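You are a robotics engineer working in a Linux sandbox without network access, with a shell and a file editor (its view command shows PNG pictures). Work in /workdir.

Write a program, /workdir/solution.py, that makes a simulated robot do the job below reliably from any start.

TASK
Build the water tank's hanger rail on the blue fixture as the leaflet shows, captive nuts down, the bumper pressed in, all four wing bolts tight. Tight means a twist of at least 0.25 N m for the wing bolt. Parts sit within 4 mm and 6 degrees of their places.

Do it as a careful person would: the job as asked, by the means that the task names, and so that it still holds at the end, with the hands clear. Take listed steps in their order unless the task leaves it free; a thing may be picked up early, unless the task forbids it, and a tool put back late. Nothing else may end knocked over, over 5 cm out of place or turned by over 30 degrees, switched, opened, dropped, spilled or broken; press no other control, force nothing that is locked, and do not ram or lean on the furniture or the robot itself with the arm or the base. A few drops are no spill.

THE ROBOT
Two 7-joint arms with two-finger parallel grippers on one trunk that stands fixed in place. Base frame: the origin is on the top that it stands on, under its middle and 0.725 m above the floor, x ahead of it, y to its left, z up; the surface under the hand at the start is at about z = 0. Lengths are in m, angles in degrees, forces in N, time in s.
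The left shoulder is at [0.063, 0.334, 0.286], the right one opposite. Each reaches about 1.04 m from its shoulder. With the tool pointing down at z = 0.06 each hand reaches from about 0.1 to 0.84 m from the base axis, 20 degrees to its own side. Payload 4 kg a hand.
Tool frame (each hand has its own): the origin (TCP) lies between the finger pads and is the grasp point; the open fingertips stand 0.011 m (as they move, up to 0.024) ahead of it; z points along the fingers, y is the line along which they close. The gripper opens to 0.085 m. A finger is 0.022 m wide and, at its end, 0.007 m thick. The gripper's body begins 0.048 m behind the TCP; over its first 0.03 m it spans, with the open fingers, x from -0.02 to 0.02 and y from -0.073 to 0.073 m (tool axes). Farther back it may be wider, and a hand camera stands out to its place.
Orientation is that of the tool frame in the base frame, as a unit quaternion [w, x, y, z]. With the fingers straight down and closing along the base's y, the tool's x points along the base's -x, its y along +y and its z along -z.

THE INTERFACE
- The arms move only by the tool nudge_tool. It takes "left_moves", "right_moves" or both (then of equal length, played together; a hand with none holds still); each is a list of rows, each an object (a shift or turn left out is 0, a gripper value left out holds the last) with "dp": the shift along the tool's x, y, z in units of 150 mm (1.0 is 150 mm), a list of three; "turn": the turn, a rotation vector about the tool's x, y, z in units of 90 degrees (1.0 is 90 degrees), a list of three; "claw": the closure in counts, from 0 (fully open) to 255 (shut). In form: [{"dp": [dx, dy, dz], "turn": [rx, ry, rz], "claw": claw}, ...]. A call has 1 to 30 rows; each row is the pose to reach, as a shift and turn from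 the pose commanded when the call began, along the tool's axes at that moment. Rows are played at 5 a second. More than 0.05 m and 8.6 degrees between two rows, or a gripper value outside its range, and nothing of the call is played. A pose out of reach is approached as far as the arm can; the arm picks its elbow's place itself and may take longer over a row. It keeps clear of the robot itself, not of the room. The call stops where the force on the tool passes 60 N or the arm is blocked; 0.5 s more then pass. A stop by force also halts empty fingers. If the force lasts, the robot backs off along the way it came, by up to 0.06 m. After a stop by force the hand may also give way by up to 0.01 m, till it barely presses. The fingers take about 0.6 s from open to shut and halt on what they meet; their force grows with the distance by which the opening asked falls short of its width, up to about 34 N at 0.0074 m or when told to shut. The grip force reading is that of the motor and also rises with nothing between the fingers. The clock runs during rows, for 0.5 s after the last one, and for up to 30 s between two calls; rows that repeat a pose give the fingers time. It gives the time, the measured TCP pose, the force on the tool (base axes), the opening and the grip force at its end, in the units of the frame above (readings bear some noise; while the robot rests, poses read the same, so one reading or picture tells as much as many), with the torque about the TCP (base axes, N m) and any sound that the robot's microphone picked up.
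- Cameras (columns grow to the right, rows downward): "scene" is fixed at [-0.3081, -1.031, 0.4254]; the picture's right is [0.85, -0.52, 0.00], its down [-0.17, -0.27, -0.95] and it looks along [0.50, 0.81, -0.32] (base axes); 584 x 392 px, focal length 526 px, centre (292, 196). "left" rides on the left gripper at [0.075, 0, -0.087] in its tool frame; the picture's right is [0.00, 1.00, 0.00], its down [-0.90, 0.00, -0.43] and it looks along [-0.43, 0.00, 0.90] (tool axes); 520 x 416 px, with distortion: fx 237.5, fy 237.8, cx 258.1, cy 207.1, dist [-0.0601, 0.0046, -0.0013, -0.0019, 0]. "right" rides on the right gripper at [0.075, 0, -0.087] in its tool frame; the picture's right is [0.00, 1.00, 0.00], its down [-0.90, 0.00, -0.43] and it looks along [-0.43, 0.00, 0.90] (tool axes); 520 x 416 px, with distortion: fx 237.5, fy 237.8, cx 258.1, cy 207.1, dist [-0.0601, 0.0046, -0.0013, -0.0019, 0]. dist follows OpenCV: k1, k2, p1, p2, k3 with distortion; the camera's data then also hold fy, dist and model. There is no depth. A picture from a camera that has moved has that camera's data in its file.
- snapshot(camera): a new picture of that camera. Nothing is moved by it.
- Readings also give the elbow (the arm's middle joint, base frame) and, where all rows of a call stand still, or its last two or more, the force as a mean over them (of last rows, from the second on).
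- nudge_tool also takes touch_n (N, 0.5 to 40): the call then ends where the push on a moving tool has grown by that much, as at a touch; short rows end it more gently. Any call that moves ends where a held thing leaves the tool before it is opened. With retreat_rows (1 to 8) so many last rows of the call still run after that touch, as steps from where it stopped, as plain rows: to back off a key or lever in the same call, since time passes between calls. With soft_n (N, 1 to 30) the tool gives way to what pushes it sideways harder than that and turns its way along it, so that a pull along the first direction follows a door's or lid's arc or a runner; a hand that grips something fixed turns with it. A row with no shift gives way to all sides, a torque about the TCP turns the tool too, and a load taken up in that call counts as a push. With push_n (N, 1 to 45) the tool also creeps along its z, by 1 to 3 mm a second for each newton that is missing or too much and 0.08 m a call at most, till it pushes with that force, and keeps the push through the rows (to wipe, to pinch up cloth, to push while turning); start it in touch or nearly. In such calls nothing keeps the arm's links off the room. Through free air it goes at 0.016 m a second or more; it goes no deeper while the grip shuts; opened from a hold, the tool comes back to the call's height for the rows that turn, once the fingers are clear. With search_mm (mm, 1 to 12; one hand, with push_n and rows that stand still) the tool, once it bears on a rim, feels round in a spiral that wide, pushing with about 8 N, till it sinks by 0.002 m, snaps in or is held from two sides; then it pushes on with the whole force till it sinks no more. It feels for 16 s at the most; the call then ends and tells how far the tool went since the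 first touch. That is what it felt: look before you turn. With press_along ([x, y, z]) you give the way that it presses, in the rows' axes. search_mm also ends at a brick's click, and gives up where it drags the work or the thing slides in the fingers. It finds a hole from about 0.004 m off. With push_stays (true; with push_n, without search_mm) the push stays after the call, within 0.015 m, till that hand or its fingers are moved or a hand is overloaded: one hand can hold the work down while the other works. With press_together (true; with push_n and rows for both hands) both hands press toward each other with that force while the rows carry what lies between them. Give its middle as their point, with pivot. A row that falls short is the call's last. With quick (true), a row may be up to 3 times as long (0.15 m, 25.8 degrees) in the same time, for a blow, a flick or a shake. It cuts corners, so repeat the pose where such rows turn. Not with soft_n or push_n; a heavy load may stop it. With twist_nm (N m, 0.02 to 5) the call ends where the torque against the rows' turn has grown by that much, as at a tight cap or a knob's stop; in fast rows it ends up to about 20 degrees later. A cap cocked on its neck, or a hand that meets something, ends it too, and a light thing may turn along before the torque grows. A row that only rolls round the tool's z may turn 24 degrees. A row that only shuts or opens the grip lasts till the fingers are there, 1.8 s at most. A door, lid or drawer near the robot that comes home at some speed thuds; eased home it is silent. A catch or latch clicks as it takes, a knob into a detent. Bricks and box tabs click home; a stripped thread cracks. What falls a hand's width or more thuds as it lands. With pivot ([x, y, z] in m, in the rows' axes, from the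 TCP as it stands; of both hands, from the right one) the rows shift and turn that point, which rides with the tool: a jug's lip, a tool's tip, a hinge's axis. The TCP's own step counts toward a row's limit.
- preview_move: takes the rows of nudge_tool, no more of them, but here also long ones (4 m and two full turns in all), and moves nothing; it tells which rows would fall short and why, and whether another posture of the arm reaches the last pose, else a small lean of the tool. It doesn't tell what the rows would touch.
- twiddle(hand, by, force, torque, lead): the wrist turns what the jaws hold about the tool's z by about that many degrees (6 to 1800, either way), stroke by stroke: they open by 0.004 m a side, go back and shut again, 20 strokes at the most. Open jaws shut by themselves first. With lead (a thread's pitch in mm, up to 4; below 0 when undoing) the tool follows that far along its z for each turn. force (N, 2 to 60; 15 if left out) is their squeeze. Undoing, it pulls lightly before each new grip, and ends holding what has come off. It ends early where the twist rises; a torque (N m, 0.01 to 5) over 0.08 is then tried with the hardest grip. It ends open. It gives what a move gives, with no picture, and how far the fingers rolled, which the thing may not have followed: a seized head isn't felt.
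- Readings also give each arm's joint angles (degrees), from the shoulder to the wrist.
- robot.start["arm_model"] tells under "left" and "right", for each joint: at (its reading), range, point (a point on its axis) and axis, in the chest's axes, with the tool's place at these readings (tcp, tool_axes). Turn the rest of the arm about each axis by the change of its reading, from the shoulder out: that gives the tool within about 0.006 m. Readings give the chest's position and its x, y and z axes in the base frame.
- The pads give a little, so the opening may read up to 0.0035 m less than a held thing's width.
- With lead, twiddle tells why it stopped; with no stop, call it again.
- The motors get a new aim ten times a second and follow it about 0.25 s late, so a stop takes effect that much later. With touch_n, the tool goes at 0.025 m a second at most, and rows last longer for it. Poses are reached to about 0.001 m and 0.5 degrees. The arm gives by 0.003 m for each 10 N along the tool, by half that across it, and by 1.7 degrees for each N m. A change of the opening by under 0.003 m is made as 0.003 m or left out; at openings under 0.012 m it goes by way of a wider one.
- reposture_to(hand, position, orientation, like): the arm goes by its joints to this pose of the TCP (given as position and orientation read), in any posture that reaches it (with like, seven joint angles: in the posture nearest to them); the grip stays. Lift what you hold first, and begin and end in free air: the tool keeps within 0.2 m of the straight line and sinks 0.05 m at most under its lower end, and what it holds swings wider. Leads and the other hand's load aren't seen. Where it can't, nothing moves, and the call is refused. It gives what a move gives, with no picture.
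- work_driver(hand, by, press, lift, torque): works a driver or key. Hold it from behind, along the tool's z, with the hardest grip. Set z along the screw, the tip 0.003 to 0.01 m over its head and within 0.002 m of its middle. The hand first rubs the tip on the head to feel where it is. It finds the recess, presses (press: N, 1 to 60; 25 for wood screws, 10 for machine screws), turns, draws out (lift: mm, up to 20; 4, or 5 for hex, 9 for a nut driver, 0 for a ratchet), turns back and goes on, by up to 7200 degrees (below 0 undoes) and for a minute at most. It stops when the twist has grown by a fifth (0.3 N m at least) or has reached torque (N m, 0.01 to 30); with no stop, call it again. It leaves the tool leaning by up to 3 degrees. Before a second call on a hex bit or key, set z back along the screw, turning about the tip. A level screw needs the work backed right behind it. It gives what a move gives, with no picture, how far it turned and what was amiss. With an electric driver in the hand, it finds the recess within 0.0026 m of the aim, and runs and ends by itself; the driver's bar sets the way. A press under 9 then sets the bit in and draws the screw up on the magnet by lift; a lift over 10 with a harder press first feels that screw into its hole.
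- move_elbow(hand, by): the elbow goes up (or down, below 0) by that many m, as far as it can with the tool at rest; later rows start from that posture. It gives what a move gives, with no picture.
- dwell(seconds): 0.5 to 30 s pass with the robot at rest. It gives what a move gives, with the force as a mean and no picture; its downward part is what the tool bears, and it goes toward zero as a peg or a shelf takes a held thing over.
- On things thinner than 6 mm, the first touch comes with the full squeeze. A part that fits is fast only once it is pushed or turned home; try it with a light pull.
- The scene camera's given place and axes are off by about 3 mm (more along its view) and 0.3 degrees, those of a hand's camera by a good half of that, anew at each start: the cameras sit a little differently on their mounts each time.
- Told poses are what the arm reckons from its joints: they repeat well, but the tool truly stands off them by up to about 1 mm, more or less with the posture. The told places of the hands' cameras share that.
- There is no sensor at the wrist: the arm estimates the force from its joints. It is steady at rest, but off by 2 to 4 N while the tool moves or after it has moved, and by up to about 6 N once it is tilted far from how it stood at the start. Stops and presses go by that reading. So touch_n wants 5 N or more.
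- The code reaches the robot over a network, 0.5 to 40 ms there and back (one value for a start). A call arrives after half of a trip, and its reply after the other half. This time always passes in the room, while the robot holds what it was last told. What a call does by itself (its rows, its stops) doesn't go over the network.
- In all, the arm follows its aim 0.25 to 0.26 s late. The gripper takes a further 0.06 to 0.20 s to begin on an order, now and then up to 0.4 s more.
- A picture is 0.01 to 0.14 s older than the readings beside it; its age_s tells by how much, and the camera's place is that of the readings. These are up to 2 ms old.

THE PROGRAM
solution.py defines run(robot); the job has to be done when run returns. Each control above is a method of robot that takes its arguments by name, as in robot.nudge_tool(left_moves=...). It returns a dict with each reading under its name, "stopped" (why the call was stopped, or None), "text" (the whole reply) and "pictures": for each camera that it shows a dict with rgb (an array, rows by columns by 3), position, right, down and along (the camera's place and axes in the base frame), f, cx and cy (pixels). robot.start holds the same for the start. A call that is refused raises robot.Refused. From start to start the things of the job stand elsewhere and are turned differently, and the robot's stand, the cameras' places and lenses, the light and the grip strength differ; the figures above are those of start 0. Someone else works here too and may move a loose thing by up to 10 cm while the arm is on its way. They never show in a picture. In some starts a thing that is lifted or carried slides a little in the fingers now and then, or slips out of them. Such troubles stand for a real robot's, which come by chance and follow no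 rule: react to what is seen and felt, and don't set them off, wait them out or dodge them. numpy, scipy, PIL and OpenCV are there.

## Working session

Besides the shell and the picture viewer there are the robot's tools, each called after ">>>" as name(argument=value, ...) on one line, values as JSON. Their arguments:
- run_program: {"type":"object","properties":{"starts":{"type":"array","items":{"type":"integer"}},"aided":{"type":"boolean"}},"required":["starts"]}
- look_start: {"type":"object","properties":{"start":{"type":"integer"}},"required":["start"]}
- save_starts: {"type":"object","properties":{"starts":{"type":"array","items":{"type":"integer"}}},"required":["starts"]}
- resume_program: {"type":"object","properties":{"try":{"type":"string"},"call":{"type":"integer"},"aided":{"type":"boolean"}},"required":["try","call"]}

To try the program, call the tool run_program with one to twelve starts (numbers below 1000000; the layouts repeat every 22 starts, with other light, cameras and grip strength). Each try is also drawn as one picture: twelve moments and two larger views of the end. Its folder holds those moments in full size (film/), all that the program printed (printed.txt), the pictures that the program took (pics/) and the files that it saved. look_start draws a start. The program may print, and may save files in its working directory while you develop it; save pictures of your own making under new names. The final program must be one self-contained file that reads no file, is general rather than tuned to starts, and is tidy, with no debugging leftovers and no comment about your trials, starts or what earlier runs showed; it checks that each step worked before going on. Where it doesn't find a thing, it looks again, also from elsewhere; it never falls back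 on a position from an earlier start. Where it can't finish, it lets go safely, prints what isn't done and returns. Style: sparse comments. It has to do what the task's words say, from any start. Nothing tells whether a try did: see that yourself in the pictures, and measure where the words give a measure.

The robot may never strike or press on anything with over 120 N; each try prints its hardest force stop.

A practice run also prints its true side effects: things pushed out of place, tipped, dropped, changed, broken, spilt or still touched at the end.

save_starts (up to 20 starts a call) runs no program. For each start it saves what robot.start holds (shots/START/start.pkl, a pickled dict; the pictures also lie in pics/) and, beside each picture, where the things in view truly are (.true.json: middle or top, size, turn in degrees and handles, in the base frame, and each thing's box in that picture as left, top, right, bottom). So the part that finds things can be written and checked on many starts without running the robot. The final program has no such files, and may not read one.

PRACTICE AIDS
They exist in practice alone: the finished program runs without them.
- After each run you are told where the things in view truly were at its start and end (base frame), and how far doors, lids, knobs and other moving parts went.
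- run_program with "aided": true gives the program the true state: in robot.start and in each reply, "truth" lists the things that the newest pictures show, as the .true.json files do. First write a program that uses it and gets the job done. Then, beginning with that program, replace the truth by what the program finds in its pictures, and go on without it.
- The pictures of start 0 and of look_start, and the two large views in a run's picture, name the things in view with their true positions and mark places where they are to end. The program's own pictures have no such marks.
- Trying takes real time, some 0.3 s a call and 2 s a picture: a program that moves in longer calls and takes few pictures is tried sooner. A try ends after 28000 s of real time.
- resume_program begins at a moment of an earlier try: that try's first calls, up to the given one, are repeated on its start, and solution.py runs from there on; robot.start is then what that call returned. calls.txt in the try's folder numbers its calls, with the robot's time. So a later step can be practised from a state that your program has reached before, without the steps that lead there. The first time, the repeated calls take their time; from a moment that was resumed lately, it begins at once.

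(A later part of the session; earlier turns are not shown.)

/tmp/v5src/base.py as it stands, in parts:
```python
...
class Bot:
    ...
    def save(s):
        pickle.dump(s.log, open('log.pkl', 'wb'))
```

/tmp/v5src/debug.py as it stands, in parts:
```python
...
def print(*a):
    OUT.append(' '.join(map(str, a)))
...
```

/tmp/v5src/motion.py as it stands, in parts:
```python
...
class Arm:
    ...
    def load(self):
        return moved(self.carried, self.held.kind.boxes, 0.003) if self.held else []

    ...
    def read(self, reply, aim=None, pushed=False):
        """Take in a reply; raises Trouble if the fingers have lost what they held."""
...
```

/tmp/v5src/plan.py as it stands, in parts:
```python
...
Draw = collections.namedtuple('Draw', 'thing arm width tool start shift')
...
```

```bash
cd /workdir && cat dev/plan.py; cat dev/t225.py; cat dev/off.py
```

```text
# ---------------------------------------------------------------- planning

CLUTTER = 0.105
HOVER = 0.045
OVER_WINGS = 0.029
SWEEP, HOOKS = 0.048, 0.083
SLOT, PLAY, CATCH = 0.014, 23, 75
LEANS = (0, 12, -12, 22, -22, 30, -30, 37, -37, 44, -44, 52, -52, 60, -60)
ROUND = tuple(range(0, 360, 15))


class Thing:
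    """A thing on the table: where it is thought to be, and how far the work on it has come."""

    def __init__(self, kind, T):
        self.kind, self.T, self.seen = kind, T, T[:3, 3]
        self.seated = self.started = self.finished = False
        self.lost = self.strayed = self.trusted = self.proud = False
        self.slots, self.failed, self.misses = [], [], []
        self.twist, self.freed = 0.0, 0

    @property
    def middle(self):
        return apply(self.T, self.kind.middle)

    @property
    def boxes(self):
        return [] if self.lost else moved(self.T, self.kind.boxes)


class Grip:
    """A way to hold a part: across `width`, between two heights of it (mm), the camera toward a heading.

    The heights count in `frame`; fingers that come from the side pass the middle by `deep`.
    """

    def __init__(self, width, low, high, headings=(0, 180), cost=0.0, along=0.0, frame=np.eye(4), deep=0.0):
        self.width, self.low, self.high, self.along = width / 1000, low / 1000, high / 1000, along / 1000
        self.headings, self.cost, self.frame, self.deep = headings, cost, frame, deep / 1000
        self.wide, self.loose = self.width + 0.016, max(0.014, self.width + 0.009)

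    def tool(self, heading, lean):
        """The tool in the part's frame, with the pads' touch centred on the part."""
        R = pointing_down(heading, lean)
        x, z = np.meshgrid(np.linspace(-0.011, 0.011, 23), tip_ahead(self.width) - np.linspace(0, 0.037, 38))
        pad = np.c_[x.ravel(), np.zeros(x.size), z.ravel()] @ R.T
        lift = self.low - pad[:, 2].min()
        touch = pad[pad[:, 2] + lift <= self.high].mean(0)
        if abs(lean) > 60:
            ahead = R[:, 2] * (1, 1, 0) / np.linalg.norm(R[:2, 2])
            touch += ahead * (((pad - touch) @ ahead).max() - self.deep)
        return self.frame @ pose((self.along - touch[0], -touch[1], lift), R)


GRIPS = {PLATE: [Grip(40, -5, 5), Grip(58, -2, 5, (90, 270), cost=3), Grip(40, 0, 5, cost=4)],
         RAIL: [Grip(50, -12, 3, cost=abs(x) / 8, along=x) for x in (0, 20, -20)],
         BUMPER: [Grip(24, 1.5, 12, ROUND)],
         PAD: [Grip(40, 1.5, 8, cost=abs(x) / 8, along=x) for x in (0, 25, -25)],
         BRACKET: [Grip(4, 14, 34, (90, 270))],
         BUSH: [Grip(24, 1.5, 9, ROUND)],
         BOLT: [Grip(4.4, 15.5, 25)]}


def end_grips(width, low, high, reach):
    """Grips near the ends of a long part that lies upside down."""
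    return [Grip(width, low, high, along=x, frame=FLIP) for x in (reach, -reach)]


# Grips for a part that lies the wrong way up; they leave room for the other hand.
UNDER_GRIPS = {PLATE: [Grip(40, -3.5, 0, frame=FLIP, deep=20), Grip(58, -3.5, 0, (90, 270), frame=FLIP, deep=12),
                       Grip(16.6, 5, 12.5, ROUND, cost=2, frame=FLIP, deep=7)],
               RAIL: end_grips(50, -1.5, 15, 55), PAD: end_grips(40, -6.5, 0, 45), BRACKET: end_grips(40, -5, 0, 45),
               BUMPER: [Grip(8, 0.8, 5, ROUND, frame=FLIP, deep=7)],
               BUSH: [Grip(15, 1.5, 10, ROUND, frame=FLIP, deep=5)],
               BOLT: [Grip(8, 2.5, 35, ROUND, frame=FLIP, deep=4)]}

Plan = collections.namedtuple('Plan', 'thing arm grip lean hold start goal end cost')


def way_up(tool):
    """The steepest way along which open fingers come off a part."""
    way = UP - tool[2, 1] * tool[:3, 1]
    return way / np.linalg.norm(way)


def best_stance(arm, tools, width, obstacles, near, costs=0.0):
    """Of these tool poses the best one that the arm can come down to: (cost, index, posture above it)."""
    steep = np.array([T[2, 2] < -0.45 and abs(T[2, 1]) < 0.65 for T in tools])
    if not steep.any():
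        return None
    q, usable = arm.postures(tools)
    usable &= steep[:, None]
    cost = (np.abs(q - near).max(2) / 150 + ramp(arm.chain.slack(q), 30, 6) + ramp(np.abs(q[..., 4]), 70, 125)
            + np.reshape(costs + np.array([6 * T[2, 1] ** 2 for T in tools]), (-1, 1)))
    if usable.any():
        usable[usable] = arm.clearance(q[usable], obstacles, width, [], alone=True) >= 0
    for k in np.argsort(np.where(usable, cost, np.inf), axis=None)[:usable.sum()]:
        i, j = divmod(k, 2)
        top = max(0.09, 0.148 - tools[i][2, 3])
        steps = [z * way_up(tools[i]) for z in (0.01, 0.022)] + [z * UP for z in (HOVER, 0.07, top)]
        path = arm.follow(q[i, j], [shifted(tools[i], step) for step in steps])
        if path is not None and arm.clearance(path, obstacles, width, [], alone=True).min() >= 0:
            return cost[i, j], i, path[-1]
    return None


def plan_pick(thing, source, arm, grip, lean, obstacles):
    up = (source @ grip.frame)[2]
    level = math.degrees(math.atan2(up[1], up[0])) if grip.headings is ROUND and abs(up[2]) < 0.99 else 0
    holds = [grip.tool(level + heading, lean) for heading in grip.headings]
    pick = best_stance(arm, [source @ G for G in holds], grip.wide, obstacles, arm.joints)
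    if not pick:
        return None
    cost = pick[0] + grip.cost + 4 * thing.failed.count((arm.name, lean))
    return Plan(thing, arm, grip, lean, holds[pick[1]], pick[2], None, None, cost)


def plan_pinch(cell, thing):
    """The most upright way to grip a part where it lies, or None."""
    obstacles = cell.obstacles(thing)
    for lean in LEANS:
        plans = [plan_pick(thing, thing.T, arm, grip, lean, obstacles)
                 for grip in GRIPS[thing.kind] for arm in cell.arms]
        if any(plans):
            return min(filter(None, plans), key=lambda plan: plan.cost)
    return None


def plan_put(pick, goal, obstacles):
    kind = pick.thing.kind
    ways = [goal @ flat(0, 0, 0, yaw) for yaw in ((0, 180) if kind.period and kind is not BOLT else ROUND)]
    put = best_stance(pick.arm, [T @ pick.hold for T in ways], pick.grip.loose, obstacles, pick.start)
    return put and pick._replace(goal=ways[put[1]], end=put[2], cost=pick.cost + put[0] + (pick.lean / 20) ** 2)


def plan_moves(cell, thing, goals, source=None, arms=None, helper=()):
    """For each goal the easiest way to take a thing from `source` and set it down there, or None."""
    source = thing.T if source is None else source
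    obstacles = cell.obstacles(thing)
    best = [None] * len(goals)
    for lean, grip, arm in itertools.product(LEANS, GRIPS[thing.kind], arms or cell.arms):
        wanted = [k for k, plan in enumerate(best) if not plan or plan.cost > grip.cost + (lean / 20) ** 2 + 0.3]
        if not wanted or thing.kind is PAD and abs(lean) > 40:
            continue
        pick = plan_pick(thing, source, arm, grip, lean, obstacles + list(helper))
        for k in wanted if pick else ():
            plan = plan_put(pick, goals[k], obstacles)
            if plan and (not best[k] or plan.cost < best[k].cost):
                best[k] = plan
    return best


def plan_direct(cell, things, goals):
    """Match parts to places; of the moves that can be made, the hardest comes first."""
    plans = [plan_moves(cell, thing, goals) for thing in things]
    pairs = zip(*linear_sum_assignment([[plan.cost if plan else 100 for plan in row] for row in plans]))
    return max((plans[i][j] for i, j in pairs if plans[i][j]), key=lambda plan: plan.cost, default=None)


def plan_relay(cell, thing, goals):
    """A move to a spare place, from where the part can be taken on to one of the goals."""
    plans = [plan for plan in plan_moves(cell, thing, cell.spare_places(thing)) if plan]
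    for plan in sorted(plans, key=lambda plan: plan.cost)[:10]:
        if any(plan_moves(cell, thing, goals, plan.goal)):
            return plan
    return None


def under_picks(cell, thing, source):
    """The ways to take a part that lies overturned at `source`."""
    obstacles = cell.obstacles(thing)
    picks = (plan_pick(thing, source, arm, grip, lean, obstacles) for arm in cell.arms
             for grip in UNDER_GRIPS[thing.kind] for lean in LEANS + (70, -70, 80, -80, 90, -90) * bool(grip.deep))
    return filter(None, picks if tilt_of(source) > 35 else ())


def plan_hand_over(cell, thing, goals):
    """One hand takes an overturned part and holds it upright for the other: (the first pick, the move on)."""
    picks = sorted(under_picks(cell, thing, thing.T), key=lambda p: p.cost + 4 * (1 + (thing.T @ p.hold)[2, 2]))
    tools = [pose((x, y, z), pointing_down(yaw, lean * side)) for x, y, z, yaw, lean, side in itertools.product(
        (0.27, 0.37), (0, 0.15, -0.15), (0.24, 0.33), range(0, 360, 30), (45, 60, 75, 90, 105, 120, 135), (1, -1))]
    reach = {arm: arm.postures(tools) for arm in {pick.arm for pick in picks}}
    for pick in picks:
        arm, (q, usable) = pick.arm, reach[pick.arm]
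        places = [T @ inv(pick.hold) for T in tools]
        tilts = np.array([[tilt_of(T)] for T in places])
        strain = ramp(arm.chain.slack(q), 30, 6) + np.abs(q[..., 4]) / 120
        cost = np.where(usable & (tilts < 80), strain + tilts / 30, 99)
        tries = 0
        for k in np.argsort(cost, axis=None)[:(cost < 99).sum()]:
            i, j = divmod(k, 2)
            load = moved(inv(pick.hold), thing.kind.boxes)
            if tries == 8 or arm.clearance(q[i, j], cell.room() + [cell.slab], pick.grip.wide, load)[0] < 0.015:
                continue
            tries += 1
            for ends in (goals, cell.spare_places(thing)):
                plans = plan_moves(cell, thing, ends, places[i], [arm.other], arm.boxes(q[i, j], pick.grip.width))
                if any(plans):
                    return pick._replace(goal=places[i], end=q[i, j]), min(filter(None, plans), key=lambda p: p.cost)
    return None, None


Draw = collections.namedtuple('Draw', 'thing arm width tool start shift')


def tips_behind(thing, way):
    """Openings and tool poses that put the fingertips behind a part that is to go this way."""
    points = apply(thing.T, thing.kind.edges[:, 0]) - thing.middle
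    height = thing.T[2, 3] + thing.kind.face[2] / 1000 if tilt_of(thing.T) < 5 else 1.6 * thing.middle[2]
    widths = (0.06, 0.03) if np.ptp(points @ np.cross(UP, way)) > 0.1 else (0.014, 0)
    for width, lean, side in itertools.product(widths, (0, 12, 22, 30, 37), (0, 180)):
        R = pointing_down(math.degrees(math.atan2(way[1], way[0])) + side, lean if side else -lean)
        slant = math.radians(lean)
        tip = R @ (0, 0, tip_ahead(width)) + 0.011 * (way * math.cos(slant) - UP * math.sin(slant))
        back = 0.0025 + 0.55 * height * math.tan(slant) - (points @ way).min()
        yield width, pose(thing.middle * (1, 1, 0) - back * way + 0.45 * height * UP - tip, R)


def tips_in_holes(thing):
    """The opening and tool poses that hook a corner of each fingertip into one of a strip's large holes."""
    top = thing.T @ (FLIP if thing.kind is PAD and thing.T[2, 2] < 0 else pose((0, 0, thing.kind.face[2] / 1000)))
    if thing.kind in (RAIL, PAD, BRACKET) and tilt_of(top) < 50 and abs(top[2, 0]) < 0.09:
        for lean, side in itertools.product((30, -30, 22, -22, 15, -15), (90, 270)):
            R = pointing_down(side, lean)
            corner = R @ (-0.011 * np.sign(R[2, 0]), 0, tip_ahead(HOOKS))
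            slant = R[:, 2] * (1, 1, 0)
            sine = np.linalg.norm(slant)
            sunk = 0.008 * ((sine - 0.5 / sine) * slant + sine * R[2, 2] * UP)
            yield HOOKS, top @ pose(sunk - corner, R)


def slides(cell, thing, goals):
    """Free straight ways over the table, as (length, direction), to where a part can be gripped."""
    small = bool(cell.slots(thing.kind))
    settled = thing.T if small or tilt_of(thing.T) > 170 else flat(*thing.middle[:2], thing.kind.rest, yaw_of(thing.T))
    headings = (90, 270, 0, 180) + (45, 135, 225, 315) * small
    for far, heading in itertools.product((0.03, 0.05, 0.08, 0.12, 0.04, 0.02, 0.012), headings):
        way = turn('z', yaw_of(thing.T) + heading)[:, 0]
        there = shifted(settled, far * way)
        passed = [Thing(thing.kind, shifted(thing.T, by * way)) for by in np.arange(far + 0.01, 0.02, -0.02)]
        if (cell.free(passed[0], thing) and all(cell.free(step, thing, -0.001) for step in passed)
                and (any(plan_moves(cell, thing, goals, there)) or any(under_picks(cell, thing, there)))):
            yield far, way


def plan_draw(cell, thing, goals):
    """Slide a part to where it can be gripped: pushed from behind or, with no room for that, drawn by its holes."""
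    if thing.kind.lowest(thing.T) > 0.004:
        return None
    obstacles = cell.obstacles(thing)
    for hooked, ways in zip((False, True), itertools.tee(slides(cell, thing, goals))):
        for far, way in ways:
            shift = (far + 0.005) * way
            tips = tips_in_holes(thing) if hooked else tips_behind(thing, way)
            for (width, tool), arm in itertools.product(tips, cell.arms):
                stance = best_stance(arm, [tool], width, obstacles, arm.joints)
                if stance and best_stance(arm, [shifted(tool, shift)], width, obstacles, stance[2]):
                    return Draw(thing, arm, width, tool, stance[2], shift)
    return None


def plan_strokes(cell, bolt):
    """For long clockwise strokes over a bolt: the arm, its first heading, how far it can turn, a posture above."""
    yaws, obstacles, choices = np.arange(360, 0, -3), cell.obstacles(bolt), []
    hold = GRIPS[BOLT][0].tool(0, 0)
    tools = [flat(*bolt.T[:2, 3], z, yaw) @ hold for z in (0.08 + OVER_WINGS, 0.07) for yaw in yaws]
    for arm in cell.arms:
        postures, usable = arm.postures(tools)
        for q, free in zip(postures.swapaxes(0, 1), usable.T):
            if free.any():
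                free[free] = arm.clearance(q[free], obstacles, SWEEP, [], alone=True) > -0.002
            for k, yaw in enumerate(yaws):
                window = (k + np.arange(75)) % len(yaws)
                count = np.append(free.reshape(2, -1).all(0)[window], False).argmin()
                if count > 61:
                    score = count + arm.chain.slack(q[window[:count]]).min() / 15
                    choices.append((score, arm, yaw, 3 * (count - 1), q[window[43]]))
    return choices and max(choices, key=lambda choice: choice[0])[1:]
exec(open('/workdir/dev/off.py').read())
import time; t0=time.time()
cell = at('072_start225', -1); pad = [p for p in cell.of(PAD) if not p.seated][0]; pad.lost=False
goals = open_seats(cell, STEP_OF[PAD]); print(fmt(pad.T), np.round(pad.T[:3,:3],2).tolist(), PAD.lowest(pad.T), fmt(cell.fixture.T))
print([(f, np.round(w,2).tolist()) for f,w in itertools.islice(slides(cell,pad,goals),3)], time.time()-t0)
d = plan_draw(cell, pad, goals); print(d and (d.arm.name, d.width, fmt(d.tool), d.shift), time.time()-t0)
for w,T in tips_in_holes(pad):
    print(fmt(T), [bool(best_stance(a,[T],w,cell.obstacles(pad),a.joints)) for a in cell.arms])
"""offline planning harness: cell = at(run, call)"""
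exec(open('/tmp/dbg.py').read().split('\nRESUME=')[0].split("\n_put = put")[0])
class R:
    start = {}
    class Refused(Exception): pass
def at(run, call=-1):
    P = pickle.load(open(f'/workdir/runs/{run}/points.pkl','rb'))
    if call < 0: call = sorted(P)[call]
    r = R(); r.start = {}
    return restore(r, run, call)
print = _print
```

```bash
cd /workdir && ls runs/074_start245/pics | sed -n 60,140p | tr '\n' ' '; cat runs/074_start245/pics/$(ls runs/074_start245/pics | grep json | tail -1); echo; ls runs/074_start236/pics | tail -60 | grep png | tr '\n' ' '
```

```text
150_right.png 156_right.json 156_right.png 161_right.json 161_right.png 164_right.json 164_right.png 168_right.json 168_right.png 173_left.json 173_left.png 182_left.json 182_left.png 187_left.json 187_left.png 194_right.json 194_right.png 204_right.json 204_right.png 212_right.json 212_right.png 219_left.json 219_left.png 228_left.json 228_left.png 233_left.json 233_left.png 238_left.json 238_left.png 253_right.json 253_right.png 256_right.json 256_right.png 259_right.json 259_right.png 264_right.json 264_right.png 267_right.json 267_right.png 270_right.json 270_right.png 276_left.json 276_left.png 287_right.json 287_right.png 290_right.json 290_right.png 293_right.json 293_right.png 298_right.json 298_right.png 301_right.json 301_right.png 304_right.json 304_right.png 310_left.json 310_left.png 320_right.json 320_right.png 324_right.json 324_right.png 327_right.json 327_right.png 332_right.json 332_right.png 335_right.json 335_right.png 338_right.json 338_right.png 343_left.json 343_left.png 354_right.json 354_right.png 357_right.json 357_right.png 360_right.json 360_right.png 365_right.json 365_right.png 368_right.json 368_right.png {"position": [0.3286, -0.232, 0.1707], "right": [-0.0327, -0.9994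, 0.0162], "down": [-0.9558, 0.036, 0.2918], "along": [-0.2922, -0.0059, -0.9563], "f": 237.5, "cx": 258.1, "cy": 207.1, "fy": 237.8, "dist": [-0.0601, 0.0046, -0.0013, -0.0019, 0], "model": "radial", "age_s": 0.031}
550_left.png 554_left.png 562_left.png 567_left.png 575_right.png 578_right.png 593_left.png 596_left.png 599_left.png 603_left.png 611_left.png 617_left.png 625_right.png 628_right.png 640_right.png 643_right.png 723_right.png 726_right.png 806_right.png 809_right.png 858_right.png 861_right.png 882_right.png 885_right.png 905_right.png 908_right.png 933_right.png 936_right.png 959_right.png 962_right.png 
```

```bash
cd /workdir && cat dev/motion.py | sed -n 1,330p
```

```text
# ---------------------------------------------------------------- arms

class Trouble(Exception):
    """A step didn't go as planned."""


def claw(width):
    return int(np.clip(round(255 * (1 - width / 0.0852)), 0, 255))


def shortest_way(nodes, free):
    """The shortest chain of postures from the first node to the second whose links are all free, or None."""
    cost = np.linalg.norm(nodes[:, None] - nodes, axis=2) ** 1.5 + 300
    checked = set()
    for _ in range(150):
        before, chain = dijkstra(cost, indices=1, return_predecessors=True)[1], [0]
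        while chain[-1] > 1 or len(chain) == 1:
            chain.append(before[chain[-1]])
        if chain[-1] < 0:
            return None
        for a, b in zip(chain, chain[1:]):
            if (a, b) not in checked and not free(nodes[a], nodes[b]):
                cost[a, b] = cost[b, a] = np.inf
                break
            checked.add((a, b))
        else:
            return list(nodes[chain])
    return None


class Arm:
    """One arm: its readings, its straight and planned moves, and its pictures."""

    def __init__(self, cell, name):
        self.cell, self.robot, self.name = cell, cell.robot, name
        chest = pose(cell.reply['chest position'], np.array(cell.reply['chest axes'], float).T)
        self.chain = Chain(cell.robot.start['arm_model'][name], chest)
        self.mount = np.eye(4)
        self.white = None
        self.held, self.carried, self.span = None, None, 0.0
        self.parked, self.rest = False, np.zeros(7)
        self.aim, self.on_course = self.tool, False

    @property
    def other(self):
        return next(arm for arm in self.cell.arms if arm is not self)

    @property
    def tool(self):
        w, x, y, z = self.cell.reply[self.name + '_orientation']
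        return pose(self.cell.reply[self.name + '_position'], Rotation.from_quat([x, y, z, w]).as_matrix())

    @property
    def down(self):
        return (-self.tool[2, :3]).tolist()

    @property
    def joints(self):
        return np.array(self.cell.reply[self.name + '_joint angles'], float)

    @property
    def width(self):
        return float(np.clip(self.cell.reply[self.name + '_grip_width'], 0, 0.085))

    @property
    def torque(self):
        return np.array(self.cell.reply[self.name + '_torque'], float)

    @property
    def load(self):
        return moved(self.carried, self.held.kind.boxes, 0.003) if self.held else []

    def release(self, width):
        self.held = None
        self.jaws(width)

    def read(self, reply, aim=None, pushed=False):
        """Take in a reply; raises Trouble if the fingers have lost what they held."""
        self.cell.reply, self.parked = reply, False
        if aim is not None:
            # Rows count from the commanded pose; after a stop or a push only the reading tells where that is.
            on_course = not (reply['stopped'] or pushed) and gap(aim, self.tool)[0] < 0.0016
            self.aim, self.on_course = aim if on_course and self.on_course else self.tool, on_course
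        for sound in re.findall('snap|pop', str(reply.get('heard'))):
            for bumper in self.cell.of(BUMPER):
                bumper.finished = sound == 'snap'
        if self.held:
            self.held.T = self.tool @ self.carried
        if self.held and self.width < max(0.0015, self.span - 0.006):
            thing, self.held = self.held, None
            thing.lost = True
            note('SLIPPED', thing.kind.name, self.tool)
            self.jaws(0.085)
            raise Trouble(f'a {thing.kind.name} slipped from the fingers')
        return reply['stopped']

    def play(self, steps, **options):
        """Go through poses that are given in the tool's frame; returns why the move was stopped, if it was."""
        rows = [{'dp': (D[:3, 3] / 0.15).tolist(), 'turn': (rotvec(D[:3, :3]) * 2 / np.pi).tolist()} for D in steps]
        reply = self.robot.nudge_tool(**{self.name + '_moves': rows}, **options)
        return self.read(reply, self.aim @ steps[-1], 'push_n' in options)

    def line(self, T, step=0.03, **options):
        """Go straight to T."""
        far, angle = gap(self.aim, T)
        n = min(29, max(1, math.ceil(max(far / step, angle / 6))))
        return self.play([inv(self.aim) @ between(self.aim, T, min(1, k / n)) for k in range(1, n + 2)], **options)

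    def move(self, T, **options):
        """Go straight to T, correcting what is left; raises Trouble if the tool doesn't get there."""
        for _ in range(3):
            stopped = self.line(T, **options)
            if stopped or gap(self.aim, T)[0] < 0.0004:
                break
        if gap(self.tool, T)[0] > 0.003:
            raise Trouble(f'the {self.name} hand fell short: {stopped}')

    def roll(self, angle, step=20, width=None, **options):
        """Turn about the tool's own axis; the fingers then go straight to `width`, if it is given."""
        n = min(28, max(1, math.ceil(abs(angle) / step)))
        rows = [{'turn': [0, 0, angle / 90 * min(1, k / n)]} for k in range(1, n + 3)]
        if width:
            rows[-1]['claw'] = claw(width)
        reply = self.robot.nudge_tool(**{self.name + '_moves': rows}, **options)
        return self.read(reply, self.aim @ flat(0, 0, 0, angle))

    def press(self, newtons, rows=3, **options):
        """Push straight down."""
        return self.play([np.eye(4)] * rows, push_n=newtons, press_along=self.down, **options)

    def jaws(self, width):
        self.read(self.robot.nudge_tool(**{self.name + '_moves': [{'claw': claw(width)}]}))
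        return self.width

    def boxes(self, q, width):
        """The hand and the links in a posture."""
        tool, points, _ = self.chain.forward(q)
        centres, radii = link_balls(points, tool)
        return moved(tool[0], hand_boxes(width)) + [(pose(c, tool[0, :3, :3]), np.full(3, r))
                                                    for c, r in zip(centres[0, 5:], radii[5:])]

    def clearance(self, q, things, width=None, load=None, alone=False):
        """Room left around the arm, its hand and its load, for each posture; `alone` takes the other arm as parked."""
        tool, points, _ = self.chain.forward(q)
        centres, radii = link_balls(points, tool)
        own, links, link_radii = centres[:, :11], centres[:, 5:], radii[5:] + 0.008
        mine = hand_boxes(self.width if width is None else width) + (self.load if load is None else load)
        frames, half = stack(mine)
        hand = tool[:, None] @ frames

        arm = self.other
        far_tool, far_points, _ = arm.chain.forward(arm.rest if alone else arm.joints)
        (balls,), ball_radii = link_balls(far_points, far_tool)
        far_hand = moved(far_tool[0], hand_boxes(arm.width) + arm.load, 0.015)
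        B, b = stack(things + moved(np.eye(4), POLE, 0.012) + far_hand)

        apart = np.linalg.norm(links[:, :, None] - balls, axis=3) - link_radii[:, None] - ball_radii
        room = np.min([ball_gaps(links, link_radii, B, b).min((1, 2)), apart.min((1, 2)) - 0.008,
                       ball_gaps(balls[None], ball_radii + 0.012, hand, half).min((1, 2)),
                       ball_gaps(own, radii[:11] + 0.008, hand, half).min((1, 2))], 0)
        rough = ball_gaps(hand[..., :3, 3], np.linalg.norm(half, axis=1), B, b)
        n, i, j = np.nonzero(rough < 0.02)
        if len(n):
            np.minimum.at(room, n, box_gaps(hand[n, i], half[i], B[j], b[j]))
        return np.minimum(room, 0.02)

    def postures(self, poses):
        """For each pose the two wrist postures, as (postures, whether each is usable)."""
        T = np.array(list(poses) * 2)
        n = len(T) // 2
        q, reached = self.chain.solve(T, np.concatenate([self.chain.seeds(T[:n], 1), self.chain.seeds(T[:n], -1)]))
        q = wrap(q)
        usable = reached & (self.chain.slack(q) > 6) & (np.abs(q[:, 4]) < 125)
        return q.reshape(2, n, 7).swapaxes(0, 1), usable.reshape(2, n).T

    def follow(self, q, poses):
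        """The postures near q at these poses, or None where a joint would come to its stop."""
        path, reached = self.chain.solve(np.array(poses), np.tile(q, (len(poses), 1)), 12)
        return path if reached.all() and self.chain.slack(path).min() > 4 else None

    def route(self, goal):
        """Postures that lead to `goal` over everything on the table."""
        walls = self.cell.room()
        start = self.joints
        if self.clearance(goal, [])[0] < -0.012:
            return None

        def free(a, b):
            t = np.linspace(0, 1, max(4, int(np.abs(b - a).max() / 3)))
            given = [k for k, q, end in ((0, a, start), (-1, b, goal)) if np.array_equal(q, end)]
            rooms = (self.clearance(a + t[:, None] * (b - a), things)
                     for things in (walls + [self.cell.slab], moved(np.eye(4), walls, 0.025)))
            return all(room.min() > room[given].min(initial=0.006) - 0.002 for room in rooms)

        def raised(q, by):
            path = self.follow(q, [shifted(self.chain.forward(q)[0][0], by * UP)])
            return q if path is None else path[0]

        ways = [[]]
        for by in (0.04, 0.09, 0.16):
            ways += [[raised((start + goal) / 2, by)], [raised(start, by), raised(goal, by)]]
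        for shoulder, elbow in ((10, 100), (0, 110), (20, 70), (-10, 110)):
            tucked = [np.array([q[0], shoulder, 0, elbow, 0, 180 - shoulder - elbow, q[6]]) for q in (start, goal)]
            ways += [[(tucked[0] + tucked[1]) / 2], tucked, [raised(start, 0.1), *tucked, raised(goal, 0.1)]]
        for way in ways:
            chain = [start, *way, goal]
            if all(free(a, b) for a, b in zip(chain, chain[1:])):
                return chain
        if not (self.other.held or self.other.parked):
            return None
        rng = np.random.default_rng(0)
        mix = rng.uniform(size=(400, 7)) ** 0.5 * np.repeat([[1], [-1]], 200, 0) / 2 + 0.5
        vias = start + mix * (goal - start) + rng.normal(size=(400, 7)) * (25, 18, 10, 22, 20, 25, 25)
        vias = vias[self.chain.slack(vias) > 8]
        vias = vias[self.clearance(vias, moved(np.eye(4), walls, 0.025) + [self.cell.slab]) > 0.012]
        return shortest_way(np.vstack([start, goal, vias]), free)

    def travel(self, goal):
        """Go by the joints to the posture `goal`."""
        self.rise()
        chain = self.route(goal)
        if chain is None and not self.other.parked:
            self.other.park()
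            chain = self.route(goal)
        if chain is None:
            raise Trouble(f'no free way for the {self.name} arm')
        for a, b in zip(chain, chain[1:]):
            self.leg(a, b)

    def leg(self, a, b, splits=3):
        """Go from one posture to the next, in shorter legs where the tool would swing far out or sag."""
        t = np.linspace(0, 1, 9)[:, None]
        tools = self.chain.forward(a + t * (b - a))[0]
        path, aim = tools[:, :3, 3], tools[-1]
        bulge = np.linalg.norm(path - (1 - t) * path[0] - t * path[-1], axis=1).max()
        if not splits or bulge < 0.13 and path[:, 2].min() > path[[0, -1], 2].min() - 0.03:
            x, y, z, w = Rotation.from_matrix(aim[:3, :3]).as_quat()
            with contextlib.suppress(self.robot.Refused):
                reply = self.robot.reposture_to(hand=self.name, position=aim[:3, 3].tolist(),
                                                orientation=[w, x, y, z], like=b.tolist())
                self.on_course = True
                if self.read(reply, aim):
                    raise Trouble(f'the {self.name} arm stopped on its way: {reply["stopped"]}')
                return
        if not splits:
            raise Trouble(f'the {self.name} arm refused a move')
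        self.leg(a, (a + b) / 2, splits - 1)
        self.leg((a + b) / 2, b, splits - 1)

    def headroom(self, T, width=None, load=None):
        """How far the tool has to rise from T to be over everything on the table."""
        mine = hand_boxes(self.width if width is None else width) + (self.load if load is None else load)
        lowest = min(corners(B, half)[:, 2].min() for B, half in moved(T, mine))
        return max(0.0, CLUTTER + 0.012 - lowest)

    def rise(self):
        by = self.headroom(self.tool)
        if by > 0.006:
            return self.line(shifted(self.aim, by * UP))

    def go(self, poses, costs=None):
        """Travel to the best of these poses; returns its index."""
        q, usable = self.postures(poses)
        cost = np.abs(q - self.joints).max(2) / 60 + (0 if costs is None else np.array(costs)[:, None])
        things = self.cell.room() + [self.cell.slab]
        tries = 0
        for k in np.argsort(np.where(usable, cost, np.inf), axis=None)[:usable.sum()]:
            i, j = divmod(k, 2)
            if self.clearance(q[i, j], things, alone=True)[0] < 0.004:
                continue
            if not self.other.parked and self.clearance(q[i, j], things)[0] < 0.004:
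                self.other.park()
            try:
                self.travel(q[i, j])
                return i
            except Trouble:
                tries += 1
                if tries == 4 or self.load:
                    raise
        raise Trouble(f'the {self.name} arm has no pose to go to')

    def park(self):
        if self.parked:
            return
        side = np.sign(self.chain.shoulder[1])
        angles = (70, 50, 30, 10, -10)
        poses = [pose(self.chain.shoulder + turn('z', side * a) @ (0.3, 0, 0.02), pointing_down(side * a + b))
                 for a in angles for b in (0, 90, -90)]
        was, self.other.parked = self.other.parked, True
        try:
            self.go(poses, [(70 - a) / 5 for a in angles for _ in range(3)])
        finally:
            self.other.parked = was
        self.parked, self.rest = True, self.joints

    def view(self, point, height, yaws, leans=(25,)):
        """Take a picture of a point from about this far above it."""
        poses, costs = [], []
        for off, yaw, lean in itertools.product(range(-30, 31, 10), yaws, leans):
            R = pointing_down(yaw + off, lean) @ CAMERA[:3, :3]
            poses.append(pose(point - height * R[:, 2], R) @ inv(CAMERA))
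            costs.append(abs(off) / 10 + abs(lean - leans[0]) / 15)
        self.go(poses, costs)
        self.cell.reply = self.robot.dwell(seconds=0.5)
        return self.look()

    def look(self):
        picture = self.robot.snapshot(camera=self.name)['pictures'][self.name]
        return View(picture, self)
```

```bash
cd /workdir && python3 -c "
from PIL import Image
d='runs/074_start245/pics/'
import glob
fs=sorted(glob.glob(d+'*left.png'))
fs=[f for f in fs if int(f.split('/')[-1][:3])>=270]
print([f.split('/')[-1] for f in fs])
sel=[fs[0],fs[1],fs[-1]]+[d+'264_right.png',d+'267_right.png',d+'270_right.png']
o=Image.new('RGB',(1560,832))
for k,f in enumerate(sel):
    im=Image.open(f).convert('RGB').point(lambda v:min(255,int(255*(v/255)**0.6)))
    o.paste(im,(520*(k%3),416*(k//3)))
o.save('/tmp/a.png')
for f in fs[:3]: print(open(f[:-3]+'json').read()[:170])
"; sed -n 1,60p dev/shapes.py
```

```text
['276_left.png', '310_left.png', '343_left.png', '376_left.png', '409_left.png', '442_left.png', '475_left.png', '507_left.png', '540_left.png', '572_left.png', '604_left.png', '636_left.png', '668_left.png', '700_left.png']
{"position": [0.3263, -0.2318, 0.1722], "right": [-0.0369, -0.9992, 0.0176], "down": [-0.9628, 0.0402, 0.2673], "along": [-0.2677, -0.0072, -0.9635], "f": 237.5, "cx": 25
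{"position": [0.327, -0.2326, 0.1719], "right": [-0.0325, -0.9994, 0.0123], "down": [-0.9605, 0.0346, 0.2763], "along": [-0.2766, -0.0028, -0.961], "f": 237.5, "cx": 258.
{"position": [0.3281, -0.2297, 0.1704], "right": [-0.0379, -0.9987, 0.0348], "down": [-0.9572, 0.0463, 0.2854], "along": [-0.2867, -0.0224, -0.9578], "f": 237.5, "cx": 25


# ---------------------------------------------------------------- shapes
# An edge sample is four rows: its place, the normals of the two faces that meet
# there, and a flag for rims, which count also where they are no outline.

def samples(places, first, second, rim=False):
    places = np.array(places, float) / 1000
    return np.stack(np.broadcast_arrays(places, first, second, np.full(3, float(rim))), 1)


def prism(outline, z0, z1, step=3.0, rim=False):
    """Edges of an upright prism whose outline (mm) runs counter-clockwise."""
    points = np.array(outline, float)
    sides = np.roll(points, -1, 0) - points
    lengths = np.linalg.norm(sides, axis=1)
    normals = np.c_[sides[:, 1], -sides[:, 0], 0 * lengths] / lengths[:, None]
    heights = np.arange(z0 + step / 2, z1, step)
    out = []
    for k, (p, side, length) in enumerate(zip(points, sides, lengths)):
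        n = max(1, round(length / step))
        xy = p + (np.arange(n)[:, None] + 0.5) / n * side
        out += [samples(np.c_[xy, np.full(n, z1)], UP, normals[k], rim),
                samples(np.c_[xy, np.full(n, z0)], -UP, normals[k]),
                samples(np.c_[np.tile(p, (len(heights), 1)), heights], normals[k - 1], normals[k])]
    return np.concatenate(out)


def slab(x, y, z0, z1, step=3.0, rim=False):
    return prism([(x, y), (-x, y), (-x, -y), (x, -y)], z0, z1, step, rim)


def circle(r, n, x=0.0, y=0.0):
    a = np.arange(n) * 2 * np.pi / n
    return np.c_[x + r * np.cos(a), y + r * np.sin(a)]


def hole(x, y, r, z0, z1):
    """A hole that is seen through; one with no depth stands for a dark hole's rim."""
    edges = prism(circle(r, int(8 + 2 * r), x, y)[::-1], z0, z1, 100, z0 == z1)
    return edges[edges[:, 1, 2] > 0] if z0 == z1 else edges


def lathe(profile, n=32, rim=False):
    """Edges of a turned solid; its profile (r, z in mm) runs from the bottom to the top."""
    profile = np.array(profile, float)
    along = np.diff(profile, axis=0)
    faces = np.vstack([(0, -1), along[:, ::-1] * (1, -1) / np.linalg.norm(along, axis=1)[:, None], (0, 1)])

    def spun(rz, shift=0.0):
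        a = (np.arange(n) + shift) * 2 * np.pi / n
        return np.c_[rz[0] * np.cos(a), rz[0] * np.sin(a), np.full(n, rz[1])]

    out = []
    for k, point in enumerate(profile):
        cap, side = sorted(faces[k:k + 2], key=lambda f: -abs(f[1]))
        out.append(samples(spun(point), spun(cap), spun(side), rim and k == len(profile) - 1))
    for point, side, face in zip(profile, along, faces[1:]):
        count = round(np.linalg.norm(side) / 2)
        out += [samples(spun(point + (k + 0.5) / count * side), spun(face, -0.5), spun(face, 0.5))
```

View /tmp/a.png

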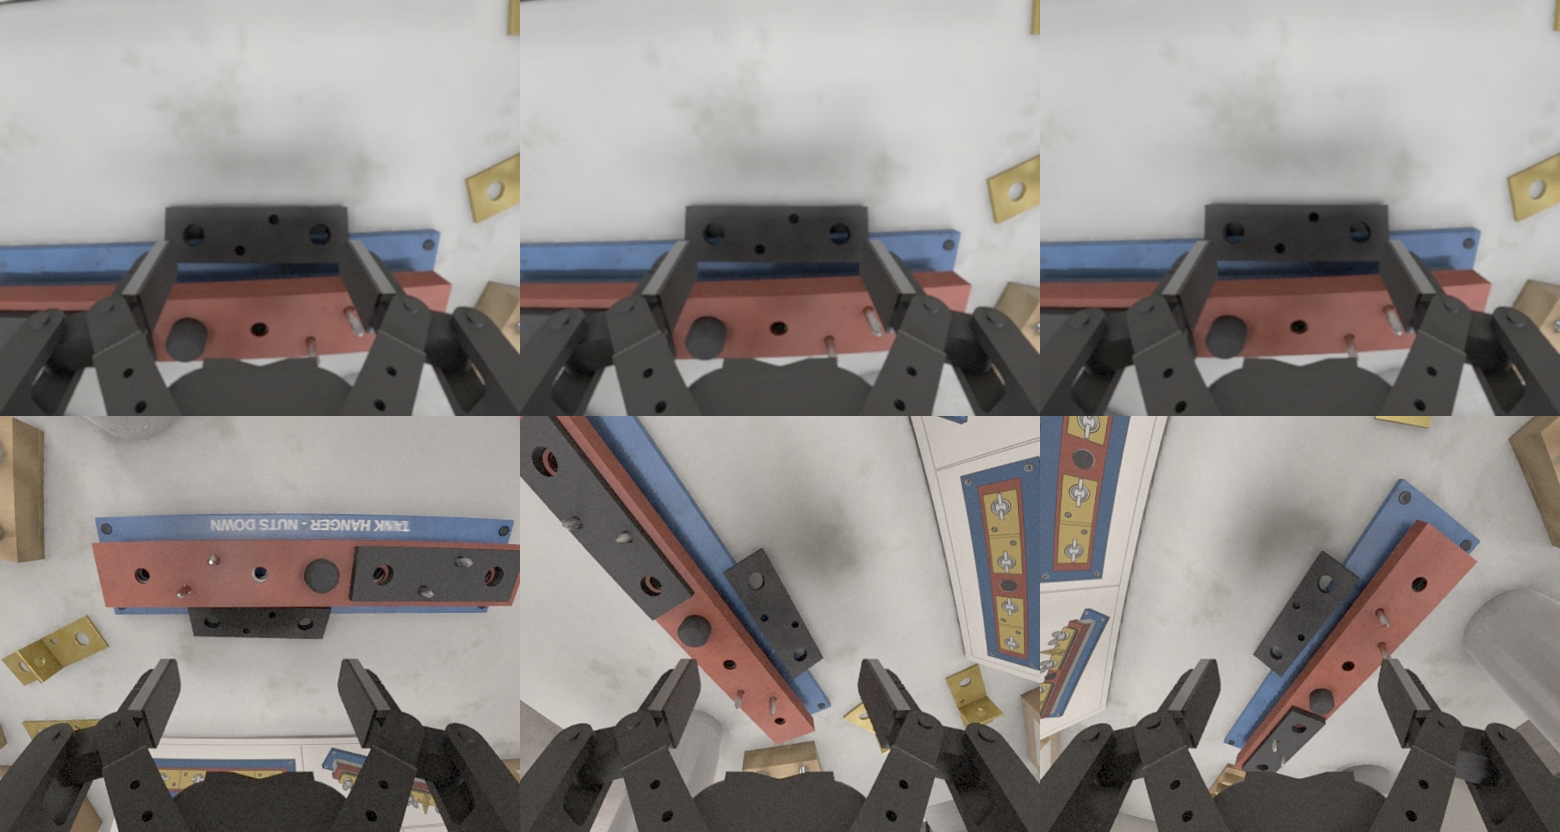

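```bash
cd /workdir && python3 - <<'E'
exec(open('/workdir/dev/off.py').read())
import glob, json
from PIL import Image, ImageDraw
d='/workdir/runs/074_start236/pics/'
fs=sorted(glob.glob(d+'*.png'))
P=np.array([0.21,0.08,0.07])
tiles=[]
for f in fs:
    n=int(f.split('/')[-1][:3])
    if n<380 or 'scene' in f: continue
    c=json.load(open(f[:-3]+'json'))
    R=np.array([c['right'],c['down'],c['along']]); p=R@(P-np.array(c['position']))
    if p[2]<=0: continue
    x,y=p[:2]/p[2]; r2=x*x+y*y; k=1-0.06*r2+0.0046*r2*r2
    u,v=c['cx']+c['f']*x*k,c['cy']+c['fy']*y*k
    if 15<u<505 and 15<v<400 and p[2]<0.32:
        h=0.035/p[2]*c['f']
        im=Image.open(f).convert('RGB').crop((int(u-h),int(v-h),int(u+h),int(v+h))).resize((220,220),Image.BICUBIC)
        ImageDraw.Draw(im).text((2,2),f.split('/')[-1],fill='red'); tiles.append(im)
print(len(tiles))
o=Image.new('RGB',(220*7,220*((len(tiles)+6)//7)))
for k,t in enumerate(tiles): o.paste(t,(220*(k%7),220*(k//7)))
o.save('/tmp/a.png')
E
awk 'NR>=780 && NR<=880' runs/074_start236/calls.txt | tr '\n' ';' | sed 's/nudge_tool/n/g'; sed -n 60,140p dev/shapes.py; cat dev/x2.py; cat dev/mk.sh
```

```text
51
780 1564.8 s n;781 1565.7 s n;782 1566.8 s n;783 1569.4 s n;784 1570.5 s n;785 1571.3 s n;786 1572.2 s n;787 1573.3 s n;788 1574.1 s n;789 1575.0 s n;790 1576.0 s n;791 1577.6 s n;792 1578.7 s n;793 1579.7 s n;794 1580.6 s n;795 1581.7 s n;796 1584.6 s reposture_to;797 1585.9 s n;798 1589.0 s n;799 1591.5 s n;800 1592.8 s n;801 1594.2 s n;802 1595.2 s n;803 1599.5 s reposture_to;804 1600.6 s n;805 1601.5 s n;806 1601.5 s snapshot;807 1603.5 s n;808 1604.5 s n;809 1604.5 s snapshot;810 1607.3 s n;811 1608.2 s n;812 1610.2 s n;813 1611.1 s n;814 1612.4 s n;815 1613.5 s n;816 1614.5 s n;817 1615.4 s n;818 1616.5 s n;819 1619.0 s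 reposture_to;820 1620.3 s n;821 1623.2 s n;822 1625.8 s n;823 1627.1 s n;824 1628.5 s n;825 1629.5 s n;826 1633.7 s reposture_to;827 1634.9 s n;828 1635.8 s n;829 1635.8 s snapshot;830 1637.7 s n;831 1638.6 s n;832 1638.7 s snapshot;833 1641.2 s n;834 1642.2 s n;835 1644.1 s n;836 1645.0 s n;837 1646.3 s n;838 1647.4 s n;839 1648.4 s n;840 1649.3 s n;841 1650.5 s n;842 1652.9 s reposture_to;843 1654.2 s n;844 1657.2 s n;845 1659.7 s n;846 1661.2 s n;847 1662.6 s n;848 1663.6 s n;849 1667.8 s reposture_to;850 1669.0 s n;851 1669.9 s n;852 1669.9 s snapshot;853 1671.9 s n;854 1672.8 s n;855 1672.9 s snapshot;856 1675.4 s n;857 1676.3 s n;858 1678.3 s n;859 1679.2 s n;860 1680.5 s n;861 1681.6 s n;862 1682.8 s n;863 1683.9 s n;864 1685.0 s n;865 1686.2 s n;866 1687.1 s n;867 1688.0 s n;868 1689.2 s n;869 1691.8 s reposture_to;870 1693.1 s n;871 1696.1 s n;872 1698.6 s n;873 1699.9 s n;874 1701.4 s n;875 1702.3 s n;876 1708.1 s reposture_to;877 1709.2 s n;878 1710.1 s n;879 1710.2 s snapshot;880 1712.0 s n;        out += [samples(spun(point + (k + 0.5) / count * side), spun(face, -0.5), spun(face, 0.5))
                for k in range(count)]
    return np.concatenate(out)


def placed(T, edges):
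    out = edges.copy()
    out[:, :3] = edges[:, :3] @ T[:3, :3].T
    out[:, 0] += T[:3, 3]
    return out


def ramp(value, low, high):
    return np.clip((value - low) / (high - low), 0, 1)


def tint(rgb, hue, spread, least):
    """How well colours agree with a hue (degrees) of at least some strength."""
    u, v = rgb[..., 0] - rgb[..., 1], rgb[..., 1] - rgb[..., 2]
    off = np.abs(wrap(np.degrees(np.arctan2(v, u)) - hue))
    return ramp(off, 1.4 * spread, 0.7 * spread) * ramp(chroma(rgb), 0.6 * least, 1.2 * least)


def chroma(rgb):
    return (rgb.max(-1) - rgb.min(-1)) / (rgb.mean(-1) + 0.08)


COLOURS = {
    'blue': lambda rgb: tint(rgb, -117, 30, 0.25),
    'red': lambda rgb: tint(rgb, 6, 16, 0.3),
    'brass': lambda rgb: tint(rgb, 85, 22, 0.25),
    'wood': lambda rgb: tint(rgb, 50, 14, 0.25),
    'black': lambda rgb: ramp(rgb.max(-1), 0.52, 0.36) * ramp(chroma(rgb), 0.45, 0.3),
    'grey': lambda rgb: ramp(chroma(rgb), 0.36, 0.2),
    'ivory': lambda rgb: ramp(chroma(rgb), 0.36, 0.2) * ramp(rgb.mean(-1), 0.35, 0.55),
}


class Kind:
    """A kind of thing. Its frame lies in the face that it is seated on, x along its length."""

    def __init__(self, name, colour, edges, boxes, face, holes=(), rest=0.0, period=180, least=0.75):
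        self.name, self.colour, self.edges, self.boxes = name, COLOURS[colour], np.concatenate(edges), boxes
        self.face, self.holes, self.rest, self.period, self.least = face, holes, rest / 1000, period, least
        points = np.concatenate([corners(B, half) for B, half in boxes])
        self.middle, self.half = (points.max(0) + points.min(0)) / 2, np.ptp(points, axis=0) / 2

    def lowest(self, T):
        return (self.edges[:, 0] @ T[2, :3]).min() + T[2, 3]


FLIP = pose(R=turn('x', 180))
NESTS = (-135, -45, 45, 135)
SLOTS = (-81, -27, 27, 81)
PINS = ((-102, -11), (-78, 11), (78, -11), (102, 11))
STRIP_HOLES = ((-45, 0, 7.7), (45, 0, 7.7), (-12, -11, 3.7), (12, 11, 3.7))
RAIL_HOLES = [(x, 0, 6) for x in NESTS] + [(x, y, 3.25) for x, y in PINS] + [(0, 0, 4.2)]
WING = [(6, 4), (12, 7), (17, 12), (19.5, 18), (18.5, 23), (14.5, 25), (10.5, 23.5), (7, 18.5), (4.5, 14)]
WING_EDGES = placed(pose(R=turn('x', 90)), prism(WING, -2.2, 2.2, 2))

FIXTURE = Kind('fixture', 'blue',
               [slab(190, 45, 0, 6, 5)] + [hole(x, 0, 10.25, 38, 38) for x in NESTS],
               [box((-190, 190), (-45, 45), (0, 6)), box((-172, 172), (-17, 17), (0, 41))]
               + [box((x - 3, x + 3), (y - 3, y + 3), (0, 68)) for x, y in PINS], (190, 45, 6))
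RACK = Kind('rack', 'wood', [slab(85, 70, 0, 5)],
            [box((-85, 85), (-70, 70), (0, 6))]
            + [box((x - 3.5, x + 3.5), (-66, 66), (0, 25)) for x in (-65, -25, 25, 65)], (85, 70, 10), least=0.5)
BOARD = Kind('board', 'wood', [slab(99, 54, 0, 30)], [box((-99, 99), (-54, 54), (0, 30))], (99, 54, 30))
BLOCK = Kind('block', 'wood', [slab(22.5, 22.5, 0, 16)], [box((-23, 23), (-23, 23), (0, 16))],
             (22.5, 22.5, 16), [(0, 0, 13)], period=90)
CARTONS = [Kind('carton', 'wood', [slab(x, 75, 0, 100, 6)], [box((-x, x), (-75, 75), (0, 100))], (x, 75, 100))
           for x in (110, 130)]
EASEL = pose((0, 0, 0.003), turn('x', 60))
LEAFLET = Kind('leaflet', 'ivory', [placed(EASEL @ pose((0, 0.149, 0)), slab(210, 149, -3, 0, 6))],
               moved(EASEL, [box((-216, 216), (0, 305), (-60, 5))]), None)
PLATE = Kind('plate', 'grey',
             [slab(29, 20, 0, 5, 2, True), hole(0, 0, 5, 5, 5), placed(FLIP, hole(0, 0, 4.6, 12.5, 12.5)),
              placed(FLIP, lathe([(8.3, 5), (8.3, 12.5)], 20))],
             [box((-29, 29), (-20, 20), (0, 5)), box((-9, 9), (-9, 9), (-12.5, 0))], (29, 20, 5), rest=25, least=0.55)
RAIL = Kind('rail', 'red', [slab(170, 25, -15, 1.5, 4)] + [hole(*h, 3, 3) for h in RAIL_HOLES],
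            [box((-170, 170), (-25, 25), (-15, 3))], (170, 25, 3), rest=15)
RESUME=('071_start221',1064)
#!/bin/bash
cd /workdir; cat dev/{kin,solids,shapes,vision,search,motion,plan,cell,job,debug}.py "$@" > solution.py; python3 -c "
import solution" && rm -rf __pycache__
```

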